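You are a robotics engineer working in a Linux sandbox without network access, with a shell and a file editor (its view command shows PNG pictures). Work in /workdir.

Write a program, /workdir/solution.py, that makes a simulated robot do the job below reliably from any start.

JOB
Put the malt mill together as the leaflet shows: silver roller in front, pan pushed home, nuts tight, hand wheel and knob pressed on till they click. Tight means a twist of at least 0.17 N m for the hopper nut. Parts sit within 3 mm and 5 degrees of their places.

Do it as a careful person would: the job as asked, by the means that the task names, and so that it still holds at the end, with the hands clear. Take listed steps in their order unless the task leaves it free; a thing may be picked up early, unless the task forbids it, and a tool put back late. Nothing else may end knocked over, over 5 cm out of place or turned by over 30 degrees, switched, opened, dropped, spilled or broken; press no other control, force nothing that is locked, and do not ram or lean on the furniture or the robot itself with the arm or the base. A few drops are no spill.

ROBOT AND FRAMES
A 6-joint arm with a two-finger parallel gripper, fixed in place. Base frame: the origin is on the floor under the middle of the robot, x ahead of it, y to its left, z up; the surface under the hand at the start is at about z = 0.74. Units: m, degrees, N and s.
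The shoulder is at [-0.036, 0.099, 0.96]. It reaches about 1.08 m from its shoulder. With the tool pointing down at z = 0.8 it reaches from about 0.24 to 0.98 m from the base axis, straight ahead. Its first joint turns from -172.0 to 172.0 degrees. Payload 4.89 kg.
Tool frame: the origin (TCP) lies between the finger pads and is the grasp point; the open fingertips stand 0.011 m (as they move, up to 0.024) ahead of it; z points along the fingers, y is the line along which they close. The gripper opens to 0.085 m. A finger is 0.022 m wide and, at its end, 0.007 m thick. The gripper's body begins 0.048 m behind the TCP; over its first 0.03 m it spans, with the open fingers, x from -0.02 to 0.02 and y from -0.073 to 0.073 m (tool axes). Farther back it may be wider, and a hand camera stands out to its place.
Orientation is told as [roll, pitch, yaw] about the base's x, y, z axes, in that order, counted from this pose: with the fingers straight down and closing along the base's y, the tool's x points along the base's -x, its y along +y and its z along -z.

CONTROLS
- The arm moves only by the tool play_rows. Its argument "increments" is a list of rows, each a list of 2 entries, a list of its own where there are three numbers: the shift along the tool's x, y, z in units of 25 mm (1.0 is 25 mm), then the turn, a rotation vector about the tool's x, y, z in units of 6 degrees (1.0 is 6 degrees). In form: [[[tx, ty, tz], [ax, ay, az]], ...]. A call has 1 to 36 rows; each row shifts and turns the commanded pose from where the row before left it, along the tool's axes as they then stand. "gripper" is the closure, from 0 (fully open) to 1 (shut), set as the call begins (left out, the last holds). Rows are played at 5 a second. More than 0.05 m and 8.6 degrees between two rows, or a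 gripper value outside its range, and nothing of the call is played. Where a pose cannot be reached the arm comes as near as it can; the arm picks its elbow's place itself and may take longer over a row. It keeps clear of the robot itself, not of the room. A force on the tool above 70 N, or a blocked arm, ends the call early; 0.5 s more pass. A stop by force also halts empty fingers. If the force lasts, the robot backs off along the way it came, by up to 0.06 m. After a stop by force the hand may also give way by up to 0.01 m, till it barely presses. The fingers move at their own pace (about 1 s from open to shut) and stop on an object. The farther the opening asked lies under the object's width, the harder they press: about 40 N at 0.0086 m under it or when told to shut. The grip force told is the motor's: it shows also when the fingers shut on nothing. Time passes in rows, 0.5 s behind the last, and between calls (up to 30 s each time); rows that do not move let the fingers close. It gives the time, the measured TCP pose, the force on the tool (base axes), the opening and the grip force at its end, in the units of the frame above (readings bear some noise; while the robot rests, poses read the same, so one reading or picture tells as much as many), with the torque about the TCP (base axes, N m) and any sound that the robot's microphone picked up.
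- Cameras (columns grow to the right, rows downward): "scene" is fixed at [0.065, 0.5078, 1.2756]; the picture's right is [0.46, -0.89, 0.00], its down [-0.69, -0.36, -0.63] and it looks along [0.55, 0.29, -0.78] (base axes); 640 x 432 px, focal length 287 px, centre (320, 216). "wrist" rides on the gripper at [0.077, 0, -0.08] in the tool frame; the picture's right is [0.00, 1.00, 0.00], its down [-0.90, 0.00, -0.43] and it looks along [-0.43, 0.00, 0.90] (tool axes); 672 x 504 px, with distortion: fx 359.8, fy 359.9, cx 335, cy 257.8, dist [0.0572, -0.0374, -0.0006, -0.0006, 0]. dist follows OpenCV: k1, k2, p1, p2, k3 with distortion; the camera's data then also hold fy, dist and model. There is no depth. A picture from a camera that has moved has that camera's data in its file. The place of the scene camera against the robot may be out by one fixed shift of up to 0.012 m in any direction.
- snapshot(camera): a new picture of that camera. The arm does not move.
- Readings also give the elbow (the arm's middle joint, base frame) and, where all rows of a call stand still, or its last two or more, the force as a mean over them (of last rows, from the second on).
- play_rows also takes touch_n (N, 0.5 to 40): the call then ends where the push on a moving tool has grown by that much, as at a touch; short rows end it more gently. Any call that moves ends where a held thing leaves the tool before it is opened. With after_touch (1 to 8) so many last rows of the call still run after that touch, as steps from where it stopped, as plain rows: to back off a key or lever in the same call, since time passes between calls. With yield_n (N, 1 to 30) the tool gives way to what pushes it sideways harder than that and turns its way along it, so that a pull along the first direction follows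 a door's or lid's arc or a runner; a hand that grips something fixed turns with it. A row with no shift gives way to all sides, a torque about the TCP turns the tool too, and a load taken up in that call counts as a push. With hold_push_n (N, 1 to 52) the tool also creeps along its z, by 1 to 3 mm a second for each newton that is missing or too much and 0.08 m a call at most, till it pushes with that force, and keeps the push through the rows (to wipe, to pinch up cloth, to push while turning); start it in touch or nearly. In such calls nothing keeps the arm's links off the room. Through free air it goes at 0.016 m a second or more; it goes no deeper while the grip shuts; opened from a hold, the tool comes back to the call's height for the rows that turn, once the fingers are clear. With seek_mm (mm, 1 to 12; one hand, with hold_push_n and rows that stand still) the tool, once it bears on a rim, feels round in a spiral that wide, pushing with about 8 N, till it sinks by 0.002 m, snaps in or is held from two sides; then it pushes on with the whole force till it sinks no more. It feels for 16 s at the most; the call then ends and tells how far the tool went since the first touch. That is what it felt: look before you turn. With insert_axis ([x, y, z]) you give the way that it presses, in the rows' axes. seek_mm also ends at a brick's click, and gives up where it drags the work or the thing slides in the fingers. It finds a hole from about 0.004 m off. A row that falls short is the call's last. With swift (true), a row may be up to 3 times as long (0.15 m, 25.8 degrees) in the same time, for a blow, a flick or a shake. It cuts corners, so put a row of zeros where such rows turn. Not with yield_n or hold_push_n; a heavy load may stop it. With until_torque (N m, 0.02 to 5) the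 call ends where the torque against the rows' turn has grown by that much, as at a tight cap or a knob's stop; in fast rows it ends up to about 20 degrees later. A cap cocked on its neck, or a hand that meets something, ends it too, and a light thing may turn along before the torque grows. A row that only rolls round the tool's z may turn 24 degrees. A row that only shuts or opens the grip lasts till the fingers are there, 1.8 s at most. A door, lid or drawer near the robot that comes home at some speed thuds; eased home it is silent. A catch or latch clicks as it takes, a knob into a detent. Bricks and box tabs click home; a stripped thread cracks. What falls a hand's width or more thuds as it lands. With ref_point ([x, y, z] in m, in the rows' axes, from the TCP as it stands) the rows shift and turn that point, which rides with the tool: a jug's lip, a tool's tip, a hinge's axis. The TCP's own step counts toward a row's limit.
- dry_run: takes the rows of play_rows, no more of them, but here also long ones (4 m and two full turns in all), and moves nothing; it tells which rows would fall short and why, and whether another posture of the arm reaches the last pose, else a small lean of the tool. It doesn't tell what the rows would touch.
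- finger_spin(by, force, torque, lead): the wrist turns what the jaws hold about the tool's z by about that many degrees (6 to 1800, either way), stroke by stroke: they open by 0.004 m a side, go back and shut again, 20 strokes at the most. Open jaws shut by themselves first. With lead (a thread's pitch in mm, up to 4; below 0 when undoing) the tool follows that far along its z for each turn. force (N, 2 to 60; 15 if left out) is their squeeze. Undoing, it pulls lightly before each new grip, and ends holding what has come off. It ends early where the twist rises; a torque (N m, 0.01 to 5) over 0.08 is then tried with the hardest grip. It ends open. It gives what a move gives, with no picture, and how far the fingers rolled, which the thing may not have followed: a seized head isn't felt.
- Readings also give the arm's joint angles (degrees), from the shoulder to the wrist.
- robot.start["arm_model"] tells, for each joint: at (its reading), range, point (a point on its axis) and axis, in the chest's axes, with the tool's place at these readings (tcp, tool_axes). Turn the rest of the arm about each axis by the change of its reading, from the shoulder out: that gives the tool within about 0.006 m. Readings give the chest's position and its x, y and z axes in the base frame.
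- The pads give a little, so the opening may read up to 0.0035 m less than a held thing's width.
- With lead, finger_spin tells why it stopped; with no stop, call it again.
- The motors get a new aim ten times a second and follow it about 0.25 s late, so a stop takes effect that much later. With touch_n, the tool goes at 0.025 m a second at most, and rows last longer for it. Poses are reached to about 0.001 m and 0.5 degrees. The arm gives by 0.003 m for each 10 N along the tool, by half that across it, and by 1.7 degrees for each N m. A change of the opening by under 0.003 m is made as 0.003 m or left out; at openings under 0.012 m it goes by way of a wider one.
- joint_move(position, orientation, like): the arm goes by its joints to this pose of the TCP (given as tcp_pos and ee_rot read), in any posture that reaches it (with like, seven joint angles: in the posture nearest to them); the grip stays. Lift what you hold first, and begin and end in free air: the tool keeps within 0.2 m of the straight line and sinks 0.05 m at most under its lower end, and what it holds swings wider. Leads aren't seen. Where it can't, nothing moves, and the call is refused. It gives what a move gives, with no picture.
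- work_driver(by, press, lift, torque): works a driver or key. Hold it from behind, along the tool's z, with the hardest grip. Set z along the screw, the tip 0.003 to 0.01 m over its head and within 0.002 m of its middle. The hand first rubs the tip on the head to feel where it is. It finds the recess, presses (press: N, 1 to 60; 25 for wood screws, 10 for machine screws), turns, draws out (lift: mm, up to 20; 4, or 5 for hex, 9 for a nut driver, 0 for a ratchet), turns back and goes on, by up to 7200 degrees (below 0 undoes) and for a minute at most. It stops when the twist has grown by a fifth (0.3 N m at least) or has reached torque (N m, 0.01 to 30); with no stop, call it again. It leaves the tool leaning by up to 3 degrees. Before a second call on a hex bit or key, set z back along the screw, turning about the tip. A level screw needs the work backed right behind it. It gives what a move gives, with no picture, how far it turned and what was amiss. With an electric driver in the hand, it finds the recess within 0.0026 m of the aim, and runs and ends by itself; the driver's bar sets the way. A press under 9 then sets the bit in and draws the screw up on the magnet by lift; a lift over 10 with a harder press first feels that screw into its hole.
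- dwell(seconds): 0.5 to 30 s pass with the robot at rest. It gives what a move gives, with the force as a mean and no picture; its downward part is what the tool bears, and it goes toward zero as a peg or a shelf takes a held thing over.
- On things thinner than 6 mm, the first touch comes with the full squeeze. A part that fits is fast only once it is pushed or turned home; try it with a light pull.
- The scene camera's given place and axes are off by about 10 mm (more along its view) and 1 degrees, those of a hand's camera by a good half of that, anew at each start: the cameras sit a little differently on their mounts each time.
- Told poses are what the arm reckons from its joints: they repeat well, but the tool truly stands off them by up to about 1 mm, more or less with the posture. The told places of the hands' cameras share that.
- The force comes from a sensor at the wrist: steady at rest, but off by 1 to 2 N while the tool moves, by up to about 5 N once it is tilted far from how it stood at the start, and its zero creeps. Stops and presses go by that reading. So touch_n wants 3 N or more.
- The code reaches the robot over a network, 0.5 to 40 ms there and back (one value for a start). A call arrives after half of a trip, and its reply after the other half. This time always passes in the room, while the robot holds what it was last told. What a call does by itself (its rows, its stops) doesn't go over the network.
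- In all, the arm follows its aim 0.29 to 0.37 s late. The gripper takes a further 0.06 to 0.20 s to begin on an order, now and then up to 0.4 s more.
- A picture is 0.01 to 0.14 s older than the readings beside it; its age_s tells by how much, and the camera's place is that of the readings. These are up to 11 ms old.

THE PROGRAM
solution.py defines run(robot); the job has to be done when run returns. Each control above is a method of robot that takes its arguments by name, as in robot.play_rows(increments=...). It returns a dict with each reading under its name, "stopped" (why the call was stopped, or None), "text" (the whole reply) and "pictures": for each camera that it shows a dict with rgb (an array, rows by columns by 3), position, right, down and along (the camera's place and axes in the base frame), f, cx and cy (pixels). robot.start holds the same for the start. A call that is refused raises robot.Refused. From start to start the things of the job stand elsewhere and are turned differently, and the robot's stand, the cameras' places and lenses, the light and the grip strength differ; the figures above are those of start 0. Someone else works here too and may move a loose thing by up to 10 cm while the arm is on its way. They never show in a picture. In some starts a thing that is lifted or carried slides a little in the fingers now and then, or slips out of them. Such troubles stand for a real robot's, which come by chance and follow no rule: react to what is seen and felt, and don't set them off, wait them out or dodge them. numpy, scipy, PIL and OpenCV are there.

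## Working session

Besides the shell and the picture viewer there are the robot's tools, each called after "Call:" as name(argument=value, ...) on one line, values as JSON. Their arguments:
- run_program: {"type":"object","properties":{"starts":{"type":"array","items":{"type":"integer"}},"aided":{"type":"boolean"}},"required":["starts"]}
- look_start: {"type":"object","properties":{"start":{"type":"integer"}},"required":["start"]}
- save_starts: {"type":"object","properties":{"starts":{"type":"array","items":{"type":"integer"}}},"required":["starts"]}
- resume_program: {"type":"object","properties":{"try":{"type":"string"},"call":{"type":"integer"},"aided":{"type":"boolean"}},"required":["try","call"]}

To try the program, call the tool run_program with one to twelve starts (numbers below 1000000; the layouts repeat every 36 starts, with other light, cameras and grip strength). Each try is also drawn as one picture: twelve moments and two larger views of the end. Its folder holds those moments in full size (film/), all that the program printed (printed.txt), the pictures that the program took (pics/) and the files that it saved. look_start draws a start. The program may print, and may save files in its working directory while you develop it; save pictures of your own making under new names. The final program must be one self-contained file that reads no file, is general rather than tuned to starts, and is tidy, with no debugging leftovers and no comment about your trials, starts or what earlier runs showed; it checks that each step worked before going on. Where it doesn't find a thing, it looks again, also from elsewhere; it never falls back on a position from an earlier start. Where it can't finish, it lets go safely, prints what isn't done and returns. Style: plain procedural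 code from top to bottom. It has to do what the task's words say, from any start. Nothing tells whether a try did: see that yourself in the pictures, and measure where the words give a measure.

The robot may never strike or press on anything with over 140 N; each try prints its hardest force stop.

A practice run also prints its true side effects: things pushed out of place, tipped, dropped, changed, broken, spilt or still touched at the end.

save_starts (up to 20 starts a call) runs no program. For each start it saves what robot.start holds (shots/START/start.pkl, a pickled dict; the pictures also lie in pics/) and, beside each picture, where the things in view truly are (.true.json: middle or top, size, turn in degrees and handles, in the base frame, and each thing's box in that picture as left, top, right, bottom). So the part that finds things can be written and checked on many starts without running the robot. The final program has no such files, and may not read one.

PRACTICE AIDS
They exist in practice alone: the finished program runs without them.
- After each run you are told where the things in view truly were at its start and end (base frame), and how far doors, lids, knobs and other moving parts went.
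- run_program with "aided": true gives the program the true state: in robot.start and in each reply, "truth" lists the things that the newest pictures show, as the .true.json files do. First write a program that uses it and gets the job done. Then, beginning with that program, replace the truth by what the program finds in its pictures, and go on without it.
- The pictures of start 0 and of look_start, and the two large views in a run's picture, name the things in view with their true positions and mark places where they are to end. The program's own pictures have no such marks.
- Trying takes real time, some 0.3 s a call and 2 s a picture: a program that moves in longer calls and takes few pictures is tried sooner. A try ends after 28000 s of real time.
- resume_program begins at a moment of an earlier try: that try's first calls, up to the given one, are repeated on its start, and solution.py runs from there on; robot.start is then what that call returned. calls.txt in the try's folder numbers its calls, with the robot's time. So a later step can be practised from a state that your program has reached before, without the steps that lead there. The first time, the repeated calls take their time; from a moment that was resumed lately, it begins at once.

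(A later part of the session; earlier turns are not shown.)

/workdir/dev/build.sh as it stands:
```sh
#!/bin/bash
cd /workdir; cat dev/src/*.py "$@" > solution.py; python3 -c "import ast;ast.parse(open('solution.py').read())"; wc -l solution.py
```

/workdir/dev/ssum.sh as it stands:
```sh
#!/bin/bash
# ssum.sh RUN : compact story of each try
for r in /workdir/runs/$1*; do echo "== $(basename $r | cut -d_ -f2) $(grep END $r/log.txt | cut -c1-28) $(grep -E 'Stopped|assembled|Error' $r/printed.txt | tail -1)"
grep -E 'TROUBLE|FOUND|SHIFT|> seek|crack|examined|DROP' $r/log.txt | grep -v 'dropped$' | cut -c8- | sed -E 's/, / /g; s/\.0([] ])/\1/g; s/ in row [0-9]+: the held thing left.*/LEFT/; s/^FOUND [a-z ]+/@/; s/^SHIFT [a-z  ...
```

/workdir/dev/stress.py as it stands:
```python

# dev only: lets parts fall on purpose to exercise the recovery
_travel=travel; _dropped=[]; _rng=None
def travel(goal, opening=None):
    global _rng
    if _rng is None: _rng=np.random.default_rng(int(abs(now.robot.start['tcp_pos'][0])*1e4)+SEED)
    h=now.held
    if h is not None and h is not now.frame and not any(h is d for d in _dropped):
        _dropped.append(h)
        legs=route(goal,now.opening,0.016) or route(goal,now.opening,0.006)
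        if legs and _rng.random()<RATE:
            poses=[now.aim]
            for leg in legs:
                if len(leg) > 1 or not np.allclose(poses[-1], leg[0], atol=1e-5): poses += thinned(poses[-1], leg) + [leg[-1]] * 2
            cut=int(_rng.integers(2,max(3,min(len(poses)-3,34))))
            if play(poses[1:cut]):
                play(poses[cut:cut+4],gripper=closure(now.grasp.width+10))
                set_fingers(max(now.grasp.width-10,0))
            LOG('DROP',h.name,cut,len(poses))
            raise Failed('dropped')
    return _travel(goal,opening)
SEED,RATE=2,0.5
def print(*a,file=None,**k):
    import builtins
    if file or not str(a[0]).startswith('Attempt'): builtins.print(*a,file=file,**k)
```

```bash
cd /workdir && sed -i 's/^SEED,RATE=.*/SEED,RATE=3,0.35/' dev/stress.py && dev/build.sh dev/dbg.py dev/stress.py
```

```text
2324 solution.py
```

Call:
run_program(starts=[2011,2012,2013,2014,2015,2016,2017,2018,2019,2020,2021,2022])

```text
start 2011: the program ran to its end; ended at 1480 s after 685 calls; force stops 0; side effects: none; picture: runs/043_start2011/film.png
truly, at the start (base frame, m): mill frame middle [0.504, 0.512, 0.808], turned -133.0 degrees; grist pan middle [0.287, 0.563, 0.761], turned -1.0 degrees; drive roller middle [0.703, 0.333, 0.762], turned -156.0 degrees; idle roller middle [0.768, 0.388, 0.762], turned -156.0 degrees; bearing keeper middle [0.426, 0.32, 0.755], turned -159.0 degrees; bearing keeper middle [0.565, 0.39, 0.755], turned -13.0 degrees; malt hopper middle [0.392, 0.765, 0.777], turned 6.0 degrees; finger guard middle [0.262, 0.885, 0.751], turned 30.0 degrees; hopper lid middle [0.193, 0.653, 0.753], turned 159.0 degrees; hopper nut middle [0.402, 0.611, 0.752], turned 125.0 degrees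; hopper nut middle [0.35, 0.467, 0.752], turned 136.0 degrees; hand wheel middle [0.596, 0.249, 0.76], turned -18.0 degrees; roller knob middle [0.18, 0.805, 0.753], turned 116.0 degrees
truly, at the end (base frame, m): mill frame middle [0.485, 0.511, 0.808], turned -40.0 degrees; grist pan middle [0.475, 0.5, 0.773], turned -40.0 degrees; drive roller middle [0.483, 0.491, 0.825], turned -130.0 degrees; idle roller middle [0.488, 0.53, 0.825], turned -130.0 degrees; bearing keeper middle [0.437, 0.552, 0.846], turned 140.0 degrees; bearing keeper middle [0.535, 0.47, 0.846], turned -40.0 degrees; malt hopper middle [0.485, 0.511, 0.898], turned -40.0 degrees; hopper lid middle [0.485, 0.511, 0.942], turned 140.0 degrees; hopper nut middle [0.436, 0.552, 0.877], turned -84.0 degrees; hopper nut middle [0.535, 0.47, 0.877], turned -168.0 degrees; hand wheel middle [0.555, 0.431, 0.825], turned -133.0 degrees; roller knob middle [0.422, 0.586, 0.825], turned -130.0 degrees
The mill is assembled.

start 2012: the program ran to its end; ended at 1690 s after 803 calls; force stops 0; side effects: none; picture: runs/043_start2012/film.png
truly, at the start (base frame, m): mill frame middle [0.603, 0.59, 0.808], turned -52.0 degrees; grist pan middle [0.323, 0.591, 0.761], turned -166.0 degrees; drive roller middle [0.752, 0.357, 0.762], turned -116.0 degrees; idle roller middle [0.766, 0.441, 0.762], turned -116.0 degrees; bearing keeper middle [0.46, 0.546, 0.755], turned -49.0 degrees; bearing keeper middle [0.735, 0.226, 0.755], turned -21.0 degrees; malt hopper middle [0.476, 0.907, 0.777], turned -148.0 degrees; finger guard middle [0.466, 0.698, 0.751], turned -145.0 degrees; hopper lid middle [0.236, 0.872, 0.753], turned -109.0 degrees; hopper nut middle [0.395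, 0.663, 0.752], turned 113.0 degrees; hopper nut middle [0.557, 0.454, 0.752], turned -111.0 degrees; hand wheel middle [0.618, 0.242, 0.76], turned -114.0 degrees; roller knob middle [0.348, 0.729, 0.753], turned 137.0 degrees
truly, at the end (base frame, m): mill frame middle [0.601, 0.572, 0.808], turned -44.0 degrees; grist pan middle [0.591, 0.56, 0.773], turned -44.0 degrees; drive roller middle [0.597, 0.553, 0.825], turned -134.0 degrees; idle roller middle [0.605, 0.591, 0.825], turned -135.0 degrees; bearing keeper middle [0.556, 0.617, 0.846], turned 136.0 degrees; bearing keeper middle [0.647, 0.528, 0.846], turned -44.0 degrees; malt hopper middle [0.602, 0.573, 0.898], turned 136.0 degrees; hopper lid middle [0.602, 0.572, 0.942], turned 136.0 degrees; hopper nut middle [0.555, 0.616, 0.877], turned -22.0 degrees; hopper nut middle [0.647, 0.527, 0.877], turned -38.0 degrees; hand wheel middle [0.664, 0.487, 0.825], turned 48.0 degrees; roller knob middle [0.543, 0.652, 0.825], turned 46.0 degrees
The mill is assembled.

start 2013: the program ran to its end; ended at 1362 s after 659 calls; force stops 0; side effects: none; picture: runs/043_start2013/film.png
truly, at the start (base frame, m): mill frame middle [0.549, 0.483, 0.808], turned -7.0 degrees; grist pan middle [0.305, 0.519, 0.761], turned -39.0 degrees; drive roller middle [0.72, 0.305, 0.762], turned -135.0 degrees; idle roller middle [0.761, 0.379, 0.762], turned -135.0 degrees; bearing keeper middle [0.592, 0.318, 0.755], turned 136.0 degrees; bearing keeper middle [0.473, 0.293, 0.755], turned -163.0 degrees; malt hopper middle [0.445, 0.67, 0.777], turned 20.0 degrees; finger guard middle [0.199, 0.625, 0.751], turned 46.0 degrees; hopper lid middle [0.12, 0.766, 0.753], turned 63.0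 degrees; hopper nut middle [0.366, 0.42, 0.752], turned 59.0 degrees; hopper nut middle [0.433, 0.387, 0.752], turned 144.0 degrees; hand wheel middle [0.722, 0.161, 0.76], turned 37.0 degrees; roller knob middle [0.279, 0.718, 0.753], turned 150.0 degrees; roller rest middle [0.741, 0.342, 0.745], turned -45.0 degrees
truly, at the end (base frame, m): mill frame middle [0.548, 0.484, 0.808], turned -45.0 degrees; grist pan middle [0.537, 0.474, 0.773], turned -45.0 degrees; drive roller middle [0.544, 0.465, 0.825], turned 45.0 degrees; idle roller middle [0.552, 0.503, 0.825], turned -135.0 degrees; bearing keeper middle [0.593, 0.439, 0.846], turned 135.0 degrees; bearing keeper middle [0.503, 0.529, 0.846], turned 135.0 degrees; malt hopper middle [0.548, 0.483, 0.898], turned 134.0 degrees; hopper lid middle [0.548, 0.484, 0.942], turned -45.0 degrees; hopper nut middle [0.503, 0.529, 0.877], turned -60.0 degrees; hopper nut middle [0.593, 0.438, 0.877], turned -46.0 degrees; hand wheel middle [0.61, 0.398, 0.825], turned 45.0 degrees; roller knob middle [0.491, 0.564, 0.825], turned 45.0 degrees
The mill is assembled.

start 2014: the program ran to its end; ended at 1618 s after 521 calls; force stops 0; side effects: none; picture: runs/043_start2014/film.png
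truly, at the start (base frame, m): mill frame middle [0.557, 0.623, 0.808], turned -8.0 degrees; grist pan middle [0.329, 0.59, 0.761], turned -44.0 degrees; drive roller middle [0.772, 0.412, 0.762], turned -150.0 degrees; idle roller middle [0.832, 0.472, 0.762], turned -150.0 degrees; bearing keeper middle [0.492, 0.303, 0.755], turned -123.0 degrees; bearing keeper middle [0.628, 0.404, 0.755], turned 171.0 degrees; malt hopper middle [0.447, 0.82, 0.777], turned -40.0 degrees; finger guard middle [0.38, 0.722, 0.751], turned 80.0 degrees; hopper lid middle [0.168, 0.9, 0.753], turned 94.0 degrees; hopper nut middle [0.431, 0.455, 0.752], turned -165.0 degrees; hopper nut middle [0.459, 0.388, 0.752], turned 111.0 degrees; hand wheel middle [0.643, 0.285, 0.76], turned 150.0 degrees; roller knob middle [0.208, 0.675, 0.753], turned -31.0 degrees
truly, at the end (base frame, m): mill frame middle [0.517, 0.545, 0.808], turned -40.0 degrees; grist pan middle [0.507, 0.533, 0.773], turned -40.0 degrees; drive roller middle [0.772, 0.412, 0.762], turned -151.0 degrees; idle roller middle [0.745, 0.719, 0.756], turned 36.0 degrees; bearing keeper middle [0.492, 0.303, 0.755], turned -123.0 degrees; bearing keeper middle [0.628, 0.404, 0.755], turned 171.0 degrees; malt hopper middle [0.447, 0.82, 0.777], turned -40.0 degrees; finger guard middle [0.38, 0.722, 0.751], turned 80.0 degrees; hopper lid middle [0.168, 0.9, 0.753], turned 94.0 degrees; hopper nut middle [0.431, 0.455, 0.752], turned -165.0 degrees; hopper nut middle [0.459, 0.388, 0.752], turned 111.0 degrees; hand wheel middle [0.643, 0.285, 0.76], turned 150.0 degrees; roller knob middle [0.208, 0.675, 0.753], turned -31.0 degrees
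Stopped: no attempt with the black roller worked.
Not fitted: black roller, silver roller, keeper, keeper, hopper, nut, nut, guard, lid, knob, hand wheel.

start 2015: the program ran to its end; ended at 2169 s after 890 calls; force stops 0; side effects: none; picture: runs/043_start2015/film.png
truly, at the start (base frame, m): mill frame middle [0.493, 0.631, 0.808], turned -54.0 degrees; grist pan middle [0.244, 0.587, 0.761], turned -31.0 degrees; drive roller middle [0.632, 0.384, 0.762], turned -128.0 degrees; idle roller middle [0.664, 0.463, 0.762], turned -128.0 degrees; bearing keeper middle [0.485, 0.445, 0.755], turned -61.0 degrees; bearing keeper middle [0.414, 0.357, 0.755], turned 167.0 degrees; malt hopper middle [0.308, 0.801, 0.777], turned 178.0 degrees; finger guard middle [0.058, 0.844, 0.751], turned 115.0 degrees; hopper lid middle [0.114, 0.703, 0.753], turned 35.0 degrees; hopper nut middle [0.413, 0.487, 0.752], turned 118.0 degrees; hopper nut middle [0.316, 0.447, 0.752], turned -25.0 degrees; hand wheel middle [0.56, 0.275, 0.76], turned 100.0 degrees; roller knob middle [0.22, 0.699, 0.753], turned -76.0 degrees
truly, at the end (base frame, m): mill frame middle [0.432, 0.61, 0.808], turned -31.0 degrees; grist pan middle [0.424, 0.598, 0.773], turned -31.0 degrees; drive roller middle [0.433, 0.591, 0.825], turned 59.0 degrees; idle roller middle [0.432, 0.63, 0.825], turned -121.0 degrees; bearing keeper middle [0.487, 0.577, 0.846], turned -31.0 degrees; bearing keeper middle [0.378, 0.644, 0.846], turned 149.0 degrees; malt hopper middle [0.433, 0.611, 0.898], turned 149.0 degrees; hopper lid middle [0.433, 0.611, 0.942], turned -31.0 degrees; hopper nut middle [0.487, 0.577, 0.877], turned -148.0 degrees; hopper nut middle [0.378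, 0.644, 0.877], turned -138.0 degrees; hand wheel middle [0.513, 0.542, 0.825], turned -122.0 degrees; roller knob middle [0.358, 0.675, 0.825], turned -121.0 degrees
The mill is assembled.

start 2016: the program ran to its end; ended at 2869 s after 967 calls; force stops 0; side effects: none; picture: runs/043_start2016/film.png
truly, at the start (base frame, m): mill frame middle [0.434, 0.632, 0.808], turned 132.0 degrees; grist pan middle [0.172, 0.571, 0.761], turned -66.0 degrees; drive roller middle [0.59, 0.418, 0.762], turned -161.0 degrees; idle roller middle [0.661, 0.466, 0.762], turned -161.0 degrees; bearing keeper middle [0.409, 0.417, 0.755], turned -35.0 degrees; bearing keeper middle [0.45, 0.372, 0.755], turned 142.0 degrees; malt hopper middle [0.312, 0.882, 0.777], turned -107.0 degrees; finger guard middle [0.085, 0.678, 0.751], turned 65.0 degrees; hopper lid middle [0.029, 0.952, 0.753], turned -166.0 degrees; hopper nut middle [0.244, 0.493, 0.752], turned 148.0 degrees; hopper nut middle [0.314, 0.597, 0.752], turned -80.0 degrees; hand wheel middle [0.494, 0.232, 0.76], turned 112.0 degrees; roller knob middle [0.167, 0.801, 0.753], turned -26.0 degrees
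truly, at the end (base frame, m): mill frame middle [0.454, 0.572, 0.808], turned -34.0 degrees; grist pan middle [0.445, 0.559, 0.773], turned -34.0 degrees; drive roller middle [0.454, 0.592, 0.825], turned 56.0 degrees; idle roller middle [0.454, 0.552, 0.825], turned -124.0 degrees; bearing keeper middle [0.507, 0.536, 0.846], turned -34.0 degrees; bearing keeper middle [0.401, 0.608, 0.846], turned 146.0 degrees; malt hopper middle [0.245, 0.903, 0.78], turned -111.0 degrees; finger guard middle [0.085, 0.678, 0.751], turned 65.0 degrees; hopper lid middle [0.029, 0.952, 0.753], turned -166.0 degrees; hopper nut middle [0.244, 0.493, 0.752], turned 148.0 degrees; hopper nut middle [0.323, 0.603, 0.752], turned -78.0 degrees; hand wheel middle [0.494, 0.232, 0.76], turned 112.0 degrees; roller knob middle [0.167, 0.801, 0.753], turned -26.0 degrees
Stopped: no attempt with the hopper worked.
Not fitted: hopper, nut, nut, guard, lid, knob, hand wheel.

start 2017: the program ran to its end; ended at 1328 s after 645 calls; force stops 0; side effects: none; picture: runs/043_start2017/film.png
truly, at the start (base frame, m): mill frame middle [0.508, 0.567, 0.808], turned 134.0 degrees; grist pan middle [0.257, 0.656, 0.761], turned -42.0 degrees; drive roller middle [0.615, 0.36, 0.762], turned -146.0 degrees; idle roller middle [0.67, 0.425, 0.762], turned -146.0 degrees; bearing keeper middle [0.378, 0.482, 0.755], turned -26.0 degrees; bearing keeper middle [0.642, 0.208, 0.755], turned 123.0 degrees; malt hopper middle [0.533, 0.814, 0.777], turned -169.0 degrees; finger guard middle [0.15, 0.715, 0.751], turned 98.0 degrees; hopper lid middle [0.102, 0.886, 0.753], turned 139.0 degrees; hopper nut middle [0.392, 0.616, 0.752], turned 149.0 degrees; hopper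 nut middle [0.44, 0.441, 0.752], turned -70.0 degrees; hand wheel middle [0.546, 0.281, 0.76], turned -146.0 degrees; roller knob middle [0.316, 0.786, 0.753], turned -116.0 degrees; roller rest middle [0.643, 0.393, 0.745], turned -56.0 degrees
truly, at the end (base frame, m): mill frame middle [0.53, 0.566, 0.808], turned -39.0 degrees; grist pan middle [0.521, 0.554, 0.773], turned -39.0 degrees; drive roller middle [0.528, 0.547, 0.825], turned 51.0 degrees; idle roller middle [0.532, 0.585, 0.825], turned -129.0 degrees; bearing keeper middle [0.481, 0.606, 0.846], turned -39.0 degrees; bearing keeper middle [0.58, 0.526, 0.846], turned 141.0 degrees; malt hopper middle [0.53, 0.566, 0.898], turned 141.0 degrees; hopper lid middle [0.53, 0.565, 0.942], turned 141.0 degrees; hopper nut middle [0.48, 0.606, 0.877], turned 41.0 degrees; hopper nut middle [0.58, 0.525, 0.877], turned -1.0 degrees; hand wheel middle [0.6, 0.487, 0.825], turned -130.0 degrees; roller knob middle [0.465, 0.64, 0.825], turned 51.0 degrees
The mill is assembled.

start 2018: the program ran to its end; ended at 1904 s after 818 calls; force stops 0; side effects: none; picture: runs/043_start2018/film.png
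truly, at the start (base frame, m): mill frame middle [0.494, 0.644, 0.808], turned 33.0 degrees; grist pan middle [0.262, 0.676, 0.761], turned -164.0 degrees; drive roller middle [0.663, 0.386, 0.762], turned -108.0 degrees; idle roller middle [0.667, 0.471, 0.762], turned -108.0 degrees; bearing keeper middle [0.457, 0.303, 0.755], turned 131.0 degrees; bearing keeper middle [0.522, 0.472, 0.755], turned -2.0 degrees; malt hopper middle [0.365, 0.878, 0.777], turned -154.0 degrees; finger guard middle [0.053, 0.741, 0.751], turned 170.0 degrees; hopper lid middle [0.088, 0.957, 0.753], turned -53.0 degrees; hopper nut middle [0.285, 0.543, 0.752], turned 163.0 degrees; hopper nut middle [0.397, 0.454, 0.752], turned 73.0 degrees; hand wheel middle [0.559, 0.302, 0.76], turned 133.0 degrees; roller knob middle [0.102, 0.814, 0.753], turned 73.0 degrees; roller rest middle [0.665, 0.429, 0.745], turned -18.0 degrees
truly, at the end (base frame, m): mill frame middle [0.434, 0.604, 0.808], turned -32.0 degrees; grist pan middle [0.426, 0.591, 0.773], turned -32.0 degrees; drive roller middle [0.434, 0.584, 0.825], turned 59.0 degrees; idle roller middle [0.433, 0.624, 0.825], turned -121.0 degrees; bearing keeper middle [0.489, 0.57, 0.846], turned 149.0 degrees; bearing keeper middle [0.378, 0.638, 0.846], turned -32.0 degrees; malt hopper middle [0.434, 0.604, 0.898], turned 148.0 degrees; hopper lid middle [0.435, 0.604, 0.942], turned -31.0 degrees; hopper nut middle [0.379, 0.637, 0.877], turned 41.0 degrees; hopper nut middle [0.488, 0.571, 0.877], turned 147.0 degrees; hand wheel middle [0.514, 0.536, 0.825], turned 59.0 degrees; roller knob middle [0.359, 0.669, 0.825], turned 59.0 degrees
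The mill is assembled.

start 2019: the program ran to its end; ended at 1953 s after 863 calls; force stops 0; side effects: none; picture: runs/043_start2019/film.png
truly, at the start (base frame, m): mill frame middle [0.47, 0.543, 0.808], turned -98.0 degrees; grist pan middle [0.218, 0.564, 0.761], turned 153.0 degrees; drive roller middle [0.596, 0.328, 0.762], turned -160.0 degrees; idle roller middle [0.666, 0.377, 0.762], turned -160.0 degrees; bearing keeper middle [0.395, 0.372, 0.755], turned 49.0 degrees; bearing keeper middle [0.325, 0.348, 0.755], turned 57.0 degrees; malt hopper middle [0.3, 0.782, 0.777], turned -149.0 degrees; finger guard middle [0.091, 0.623, 0.751], turned 44.0 degrees; hopper lid middle [0.111, 0.737, 0.753], turned -65.0 degrees; hopper nut middle [0.263, 0.499, 0.752], turned 159.0 degrees; hopper nut middle [0.296, 0.45, 0.752], turned 154.0 degrees; hand wheel middle [0.45, 0.27, 0.76], turned 166.0 degrees; roller knob middle [0.196, 0.883, 0.753], turned -122.0 degrees
truly, at the end (base frame, m): mill frame middle [0.471, 0.544, 0.808], turned -37.0 degrees; grist pan middle [0.462, 0.532, 0.773], turned -37.0 degrees; drive roller middle [0.47, 0.524, 0.825], turned -127.0 degrees; idle roller middle [0.473, 0.564, 0.825], turned 53.0 degrees; bearing keeper middle [0.522, 0.506, 0.846], turned -37.0 degrees; bearing keeper middle [0.42, 0.583, 0.846], turned 143.0 degrees; malt hopper middle [0.472, 0.544, 0.898], turned 143.0 degrees; hopper lid middle [0.473, 0.544, 0.942], turned -37.0 degrees; hopper nut middle [0.522, 0.506, 0.877], turned -143.0 degrees; hopper nut middle [0.42, 0.583, 0.877], turned 41.0 degrees; hand wheel middle [0.544, 0.468, 0.825], turned 53.0 degrees; roller knob middle [0.404, 0.616,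 0.825], turned 53.0 degrees
The mill is assembled.

start 2020: the program ran to its end; ended at 1638 s after 740 calls; force stops 0; side effects: none; picture: runs/043_start2020/film.png
truly, at the start (base frame, m): mill frame middle [0.458, 0.715, 0.808], turned -131.0 degrees; grist pan middle [0.252, 0.676, 0.761], turned -53.0 degrees; drive roller middle [0.519, 0.44, 0.762], turned -163.0 degrees; idle roller middle [0.59, 0.486, 0.762], turned -163.0 degrees; bearing keeper middle [0.374, 0.544, 0.755], turned 139.0 degrees; bearing keeper middle [0.448, 0.356, 0.755], turned 88.0 degrees; malt hopper middle [0.339, 0.881, 0.777], turned 147.0 degrees; finger guard middle [0.125, 0.691, 0.751], turned -32.0 degrees; hopper lid middle [0.061, 0.789, 0.753], turned -57.0 degrees; hopper nut middle [0.331, 0.611, 0.752], turned -31.0 degrees; hopper nut middle [0.353, 0.39, 0.752], turned -108.0 degrees; hand wheel middle [0.558, 0.253, 0.76], turned 126.0 degrees; roller knob middle [0.198, 0.758, 0.753], turned 157.0 degrees; roller rest middle [0.555, 0.463, 0.745], turned -73.0 degrees
truly, at the end (base frame, m): mill frame middle [0.458, 0.653, 0.808], turned -47.0 degrees; grist pan middle [0.446, 0.644, 0.773], turned -47.0 degrees; drive roller middle [0.453, 0.634, 0.825], turned 43.0 degrees; idle roller middle [0.463, 0.672, 0.825], turned -137.0 degrees; bearing keeper middle [0.416, 0.7, 0.846], turned 134.0 degrees; bearing keeper middle [0.501, 0.607, 0.846], turned -48.0 degrees; malt hopper middle [0.458, 0.654, 0.898], turned 133.0 degrees; hopper lid middle [0.458, 0.654, 0.942], turned -48.0 degrees; hopper nut middle [0.415, 0.7, 0.877], turned -180.0 degrees; hopper nut middle [0.502, 0.606, 0.877], turned -44.0 degrees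; hand wheel middle [0.517, 0.566, 0.825], turned 43.0 degrees; roller knob middle [0.404, 0.736, 0.825], turned -137.0 degrees; roller rest middle [0.555, 0.463, 0.745], turned -73.0 degrees
The mill is assembled.

start 2021: the program ran to its end; ended at 1538 s after 716 calls; force stops 0; side effects: none; picture: runs/043_start2021/film.png
truly, at the start (base frame, m): mill frame middle [0.391, 0.636, 0.808], turned 37.0 degrees; grist pan middle [0.241, 0.73, 0.761], turned -168.0 degrees; drive roller middle [0.551, 0.43, 0.762], turned -146.0 degrees; idle roller middle [0.606, 0.494, 0.762], turned -146.0 degrees; bearing keeper middle [0.464, 0.387, 0.755], turned 140.0 degrees; bearing keeper middle [0.398, 0.338, 0.755], turned 59.0 degrees; malt hopper middle [0.366, 0.829, 0.777], turned 46.0 degrees; finger guard middle [0.2, 0.849, 0.751], turned -40.0 degrees; hopper lid middle [0.024, 0.846, 0.753], turned 165.0 degrees; hopper nut middle [0.316, 0.512, 0.752], turned 111.0 degrees; hopper nut middle [0.404, 0.434, 0.752], turned -44.0 degrees; hand wheel middle [0.524, 0.303, 0.76], turned 61.0 degrees; roller knob middle [0.307, 0.929, 0.753], turned -102.0 degrees
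truly, at the end (base frame, m): mill frame middle [0.389, 0.619, 0.808], turned -28.0 degrees; grist pan middle [0.383, 0.605, 0.773], turned -28.0 degrees; drive roller middle [0.391, 0.6, 0.825], turned 62.0 degrees; idle roller middle [0.387, 0.638, 0.825], turned -118.0 degrees; bearing keeper middle [0.445, 0.589, 0.846], turned 152.0 degrees; bearing keeper middle [0.333, 0.649, 0.846], turned 152.0 degrees; malt hopper middle [0.389, 0.619, 0.898], turned -28.0 degrees; hopper lid middle [0.389, 0.619, 0.942], turned 152.0 degrees; hopper nut middle [0.333, 0.649, 0.877], turned 3.0 degrees; hopper nut middle [0.445, 0.589, 0.877], turned 53.0 degrees; hand wheel middle [0.473, 0.555, 0.825], turned 62.0 degrees; roller knob middle [0.311, 0.679, 0.825], turned 62.0 degrees
The mill is assembled.

start 2022: the program ran to its end; ended at 1506 s after 702 calls; force stops 0; side effects: none; picture: runs/043_start2022/film.png
truly, at the start (base frame, m): mill frame middle [0.376, 0.587, 0.808], turned 82.0 degrees; grist pan middle [0.155, 0.535, 0.761], turned -55.0 degrees; drive roller middle [0.556, 0.303, 0.762], turned -135.0 degrees; idle roller middle [0.597, 0.377, 0.762], turned -135.0 degrees; bearing keeper middle [0.489, 0.474, 0.755], turned -38.0 degrees; bearing keeper middle [0.371, 0.35, 0.755], turned -36.0 degrees; malt hopper middle [0.229, 0.765, 0.777], turned 175.0 degrees; finger guard middle [0.096, 0.63, 0.751], turned -33.0 degrees; hopper lid middle [-0.059, 0.781, 0.753], turned -156.0 degrees; hopper nut middle [0.212, 0.409, 0.752], turned 101.0 degrees; hopper nut middle [0.288, 0.472, 0.752], turned 159.0 degrees; hand wheel middle [0.49, 0.224, 0.76], turned 87.0 degrees; roller knob middle [0.109, 0.883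, 0.753], turned 100.0 degrees; roller rest middle [0.577, 0.34, 0.745], turned -44.0 degrees
truly, at the end (base frame, m): mill frame middle [0.38, 0.586, 0.808], turned -28.0 degrees; grist pan middle [0.372, 0.573, 0.773], turned -28.0 degrees; drive roller middle [0.382, 0.567, 0.825], turned 62.0 degrees; idle roller middle [0.379, 0.605, 0.825], turned -118.0 degrees; bearing keeper middle [0.437, 0.556, 0.846], turned -28.0 degrees; bearing keeper middle [0.324, 0.616, 0.846], turned -28.0 degrees; malt hopper middle [0.381, 0.586, 0.898], turned 152.0 degrees; hopper lid middle [0.38, 0.586, 0.942], turned 152.0 degrees; hopper nut middle [0.324, 0.616, 0.877], turned -8.0 degrees; hopper nut middle [0.437, 0.556, 0.877], turned -124.0 degrees; hand wheel middle [0.465, 0.523, 0.825], turned -119.0 degrees; roller knob middle [0.303, 0.646, 0.825], turned -118.0 degrees
The mill is assembled.
```

```bash
cd /workdir && W=500 dev/ssum.sh 043 | head -150
```

```text
== start2011 1480.3 END cpu 233 #685 moun The mill is assembled.
 black roller @[294 89 22]t0
silver roller @[9 -17 121]t16 sh 25->0
nut @[-224 -10 12]t178 sh 25->103 @[-191 -91 12]t86 sh 25->0 @[-203 -38 12]t0
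knob @[-273 -85 14]t89 

== start2012 1689.7 END cpu 301 #803 moun The mill is assembled.
ex pan 0.65 0.65
silver roller @[10 -17 85]t1
keeper @[-315 -6 11]t90 sh 68->0 @[-372 -142 15]t0 sh 2.8->0 !hopper: there is something in the way of the hopper @[-324 144 37]t0 sh 2.8->0 @[-371 -142 37]t0 !lid: the lid is not where it was @[-471 -39 13]t0
knob @[-292 -63 14]t0 !knob: the knob is not where it was @[-235 -43 13]t0 

== start2013 1362.5 END cpu 217 #659 moun The mill is assembled.
 hopper @[-163 55 37]t0
nut @[36 -103 12]t0 sh 25->0 @[-204 -61 12]t0 !nut: the nut is not between the fingers @[-152 -107 12]t0
lid @[-503 -107 14]t0 

== start2014 1617.9 END cpu 875 #521 moun Stopped: no attempt with the black roller worked.
ex pan 0.69 0.70
black roller !black roller: the black roller was not found !black roller: the black roller was not found !black roller: the black roller was not found !black roller: the black roller was not found !black roller: the black roller was not found !black roller: the black roller was not found !black roller: the black roller was not found !black roller: the black roller was not found !black roller: the black roller was not found !black roller: the black roller was not found !black roller: the black ro

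== start2015 2169.2 END cpu 504 #890 moun The mill is assembled.
 nut @[52 -101 12]t0 sh 25->0 @[120 -157 12]t0
lid @[-249 -9 15]t163 sh 56->90 @[-333 -40 14]t0 !knob: the knob is not where it was @[-253 -43 13]t0
hand wheel @[247 -44 40]t18 !hand wheel: the fingers missed the hand wheel @[247 -44 40]t18 !hand wheel: the fingers missed the hand wheel @[247 -43 40]t17 !hand wheel: the hand wheel is not where it was @[247 -43 40]t18 !hand wheel: the fingers missed the hand wheel @[238 -44 11]t162 sh 80->60 @[437 -214 20]t0 

== start2016 2869.0 END cpu 1566 #967 mou Stopped: no attempt with the hopper worked.
 pan @[-161 -141 21]t0 ex pan 0.61 0.64 !black roller: the black roller is not where it was @[231 28 22]t0 !black roller: the black roller is not where it was @[469 251 16]t0 NOGET @[199 -50 22]t0
silver roller @[134 -109 16]t0 sh 32->0 @[359 -144 16]t0 ex silver roller 0.56 0.57
keeper @[63 -0 106]t1 sh 2.8->0
hopper @[-362 159 40]t57 sh -54->57 !hopper: the fingers missed the hopper @[-361 160 40]t57 sh -54->57 !hopper: the fingers missed the hopper @[-359 157 40]t57 sh -54->57 !hopper: the fingers missed the hopper @[-358 155 40]t57 sh 54->57 !hopper: the fingers missed the hopper @[-358 154 40]t57 sh 54->57 !hopper: the fingers missed the hopper @[-358 154 40]t57 sh 54->57 !hopper: the fingers missed the hopper @[-358 154 40]t57 sh 54->57 !hopper: the fingers missed the hopper @[-358 154 40]t57 sh 

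== start2017 1328.4 END cpu 173 #645 moun The mill is assembled.
sh 54->0 @[-179 118 37]t0
lid @[-417 16 14]t0 ex knob 0.85 0.86
hand wheel @[102 -83 28]t12 sh 22->0 @[359 -115 20]t0 

== start2018 1904.0 END cpu 437 #818 moun The mill is assembled.
ex pan 0.66 0.66
black roller @[201 19 16]t0 ex black roller 0.62 0.70 !black roller: the black roller is not on its seat @[-10 17 86]t2 ex black roller 0.61 0.66 @[310 -66 21]t0
keeper @[156 -118 15]t0 sh 54->0
hopper @[-222 137 37]t0
guard @[-220 -92 12]t0 sh 18->0
lid @[-221 -20 14]t0 sh 22->0
hand wheel @[273 -191 20]t0 sh 22->0 @[414 -199 20]t0 

== start2019 1953.3 END cpu 400 #863 moun The mill is assembled.
 pan @[-142 -132 21]t0
black roller @[40 186 16]t0 sh 32->0 @[-199 -56 16]t0
silver roller @[10 -17 85]t2
keeper @[108 -102 11]t90 sh 68->0 @[388 -149 15]t0
guard @[-138 -30 11]t0 !lid: LEFT @[-354 -31 14]t0
knob @[-171 50 13]t180 sh 28->90 @[-204 -54 14]t90 sh 28->0 @[-204 -54 13]t0 

== start2020 1637.9 END cpu 276 #740 moun The mill is assembled.
!pan: the pan is not where it was @[-180 -225 21]t0
keeper @[102 -42 11]t90 sh 42.4->90 @[384 -43 11]t90 sh 68->15 @[379 -46 15]t0 > seek #235 sh 54->0
hopper @[-245 47 37]t0 sh 54->0 @[-237 11 37]t0
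nut @[-59 -64 24]t1 sh 25->0 @[-131 -169 12]t0 sh 22->0 @[403 -107 19]t0 

== start2021 1537.7 END cpu 203 #716 moun The mill is assembled.
 pan @[-104 -113 21]t0
silver roller @[173 -113 16]t0 !keeper: the keeper is not where it was @[189 -172 25]t57
keeper @[95 -91 15]t179 sh 22->77 @[397 -104 15]t0
nut @[96 -107 12]t0 !guard: LEFT @[-276 113 12]t0 

== start2022 1505.7 END cpu 275 #702 moun The mill is assembled.
 black roller @[291 -81 22]t0 > seek #237 !hopper: LEFT @[-134 82 42]t17
guard @[-160 -37 12]t0 !hand wheel: LEFT @[268 -272 20]t0 sh 22->0 @[400 -268 20]t0 
```

```bash
cd /workdir && wc -l dev/src/* && cat dev/src/55_survey.py
```

```text
   233 dev/src/10_base.py
   123 dev/src/20_parts.py
   323 dev/src/25_arm.py
   136 dev/src/30_fit.py
    83 dev/src/35_view.py
   139 dev/src/40_things.py
   268 dev/src/50_find.py
   112 dev/src/52_stray.py
   171 dev/src/55_survey.py
    61 dev/src/60_plan.py
    60 dev/src/65_frame.py
   271 dev/src/70_steps.py
   250 dev/src/80_mount.py
  2230 total


# ---------------------------------------------------------------- looking round

SEARCH_ORDER = ('leaflet', 'pan', 'hand wheel', 'guard', 'lid', 'rest', 'hopper', 'black roller', 'silver roller',
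                'keeper', 'knob', 'nut')
OVERVIEW = [(0, 0.5, 0.39), (-20, 0.5, 0.39), (-36, 0.52, 0.39), (-24, 0.72, 0.34), (0, 0.72, 0.34),
            (20, 0.72, 0.34), (36, 0.72, 0.34), (40, 0.52, 0.39), (20, 0.5, 0.39)]
PLAUSIBLE, CONVINCING = 0.6, 0.95
THREE_SIDES = [[(-50, 55), (-30, 45), (-30, 65), (-70, 55)], [(0, 75), (0, 55), (0, 35), (-30, 35)],
               [(50, 55), (30, 45), (30, 65), (-110, 55)]]
ROUND_THE_FRAME = [(0.35, 0, 60), (0.24, -50, 45), (0.22, -115, 64), (0.25, 0, 30), (0.24, 50, 45), (0.22, 115, 64)]


def look_from(tool):
    """A list with the picture from a tool pose; empty where the arm has no way there."""
    if clearance(tool, FULL_OPENING) < 0.01:
        return []
    try:
        travel(tool)
    except Failed:
        return []
    if now.opening < FULL_OPENING - 5:
        set_fingers(FULL_OPENING)
    return [look()]


def look_at(point, distance, side, dip):
    return look_from(camera_aim(point, distance, outward(point)[0] + side, dip))


def overview(spot, aside=0):
    """Pictures of the whole table from above; they tell the arm how much room it has as it goes."""
    views = []
    for side, radius, height in OVERVIEW:
        views += look_from(polar(outward(spot)[0] + side + aside, radius, now.table + height) @ FINGERS_DOWN)
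        if now.tint is None and views:
            now.tint = table_tint(views[0], spot)
        note_table(now.views + views, spot)
    return views


def leave_start():
    """Lift the hand, bringing the arm into the range of joint angles that is used here."""
    high = raised(now.aim, TABLE_HEIGHT + 0.36)
    if high is None or not move(high):
        raise Failed('the arm cannot leave its start')


def spot_frame():
    """Roughly where the frame is: from the fixed camera, or else by a sweep of the hand's."""
    spot = green_spot(make_view(now.robot.start['pictures']['scene']))
    for side in 0, -35, 35, -70, 70:
        if spot is None:
            views = look_from(polar(outward(now.robot.start['tcp_pos'])[0] + side, 0.5, 1.13) @ FINGERS_DOWN)
            spot = green_spot(views[0]) if views else None
    if spot is None:
        raise Failed('the frame is nowhere to be seen')
    return spot


def identify_loose(views, names=SEARCH_ORDER):
    """Find all the things of these names that are not yet on the mill."""
    loose = [thing for name in names for thing in now.things if thing.name == name and thing.on_mill is None]
    for thing in loose:
        thing.pose = None
    chart = make_chart(views, now.frame.pose[:3, 3], 0.76, masked=mill())
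    for thing in loose:
        thing.pose = identify(thing, views, chart)


def survey():
    """Find the frame, calibrate the camera on it and find everything else."""
    leave_start()
    frame, spot = now.frame, spot_frame()
    for aside in 0, 10:
        now.views += overview(spot, aside)
        frame.pose = find_frame(now.views, spot)
        if frame.pose is not None:
            break
    else:
        raise Failed('the frame was not found')
    calibrate(now.views, (14, 12, 10, 8, 6, 4, 3))
    frame.pose = turned_right(now.views, frame, frame.pose)
    identify_loose(now.views, ['leaflet'])
    for place in ROUND_THE_FRAME:
        now.views += look_at(apply(frame.pose, frame.model.middle), *place)
        calibrate(now.views, (10, 7, 5, 3))
    frame.pose = turned_right(now.views, frame, frame.pose)
    calibrate(now.views, (3, 2, 2))
    note_table(now.views, spot)
    identify_loose(now.views)
    if any(thing.pose is None for thing in now.things):
        identify_loose(now.views + overview(spot, -10))


def views_round(spot, distance):
    """Pictures of a spot from three sides, as far as the arm gets to them."""
    views = []
    for choices in THREE_SIDES:
        views += next(filter(None, (look_at(spot, distance, side, dip) for side, dip in choices)), [])
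    return views


def examine(thing, guess):
    """How a thing lies at about a guessed pose, from close views, and the merit of that pose."""
    spot, distance = apply(guess, thing.model.middle), 0.19 + max(thing.model.size) / 2
    views = views_round(spot, distance)
    if len(views) < 2:
        views += views_round(spot, distance + 0.1)
    return pose_in(views, thing, spot, [guess]) if views else (None, 0.0)


def hints_in(views, thing, centre, reach):
    """The few likeliest poses of a thing round a centre: standing, on its seat or lying anyhow."""
    guesses = [identify(thing, views, make_chart(views, centre, reach, masked=mill()))]
    guesses += [now.frame.pose @ seat for seat in thing.seats[:1]]
    places = [(apply(pose, thing.model.middle), [pose]) for pose in guesses if pose is not None]
    places += [(spot, []) for spot in stray_spots(thing, views, centre, reach)]
    found = [pose_in(best_views(views, thing, shift(*spot), 3), thing, spot, poses) for spot, poses in places]
    hints = []
    for pose, merit in sorted(found, key=lambda result: -result[1]):
        if merit > 0.5 and all(np.linalg.norm(apply(pose - other, thing.model.middle)) > 0.02 for other in hints):
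            hints.append(pose)
    return hints[:3]


def search(thing):
    """Find a thing anew: round where it was last known and, while doubt is left, over the whole table."""
    last, thing.pose, best = thing.pose, None, (None, PLAUSIBLE)
    for aside in [5, -8] if last is None else [None, 5, -8]:
        if aside is None:
            centre, reach = np.r_[last[:2, 3], now.table + 0.03], 0.28
            views = views_round(centre, 0.38)
        else:
            centre, reach = now.frame.pose[:3, 3], 0.76
            views = overview(centre, aside)
            identify_loose(views, [name for name in SEARCH_ORDER[1:] if name != thing.name])
        for hint in hints_in(views, thing, centre, reach) if views else ():
            if best[1] < CONVINCING:
                best = max(best, examine(thing, hint), key=lambda found: found[1])
        if best[1] >= CONVINCING or (best[0] is not None and aside is not None):
            thing.pose = best[0]
            return
    raise Failed('the %s was not found' % thing.name)


def check_mill(view, guide):
    """Refine the mill's place on the frame or on a mounted part; tells whether the view shows it there."""
    pose, share = fit([view], guide.model, guide.pose, ON_TABLE, others=in_the_way(guide))
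    if share > 0.5:
        place_frame(pose @ inverse(guide.on_mill))
    return share > 0.5


def find_mill():
    """Make sure of where the mill stands: from its front or, if it is not there, from all round."""
    frame = now.frame
    place_frame(levelled(frame, frame.pose))
    views = look_at(apply(frame.pose, frame.model.middle), 0.28, 0, 50)
    if views and check_mill(views[0], frame):
        return
    last, views = frame.pose, views + views_round(frame.pose[:3, 3], 0.38)
    mounted = [thing for thing in now.things if thing.on_mill is not None]
    whole = new_thing('frame', model([moved(body, thing.on_mill) for thing in mounted for body in thing.model.solids]))
    for thing in mounted:
        thing.pose = None
    pose = identify(whole, views, make_chart(views, last[:3, 3], 0.28))
    place_frame(last if pose is None else pose)
    if pose is None:
        raise Failed('the frame was not found again')
```

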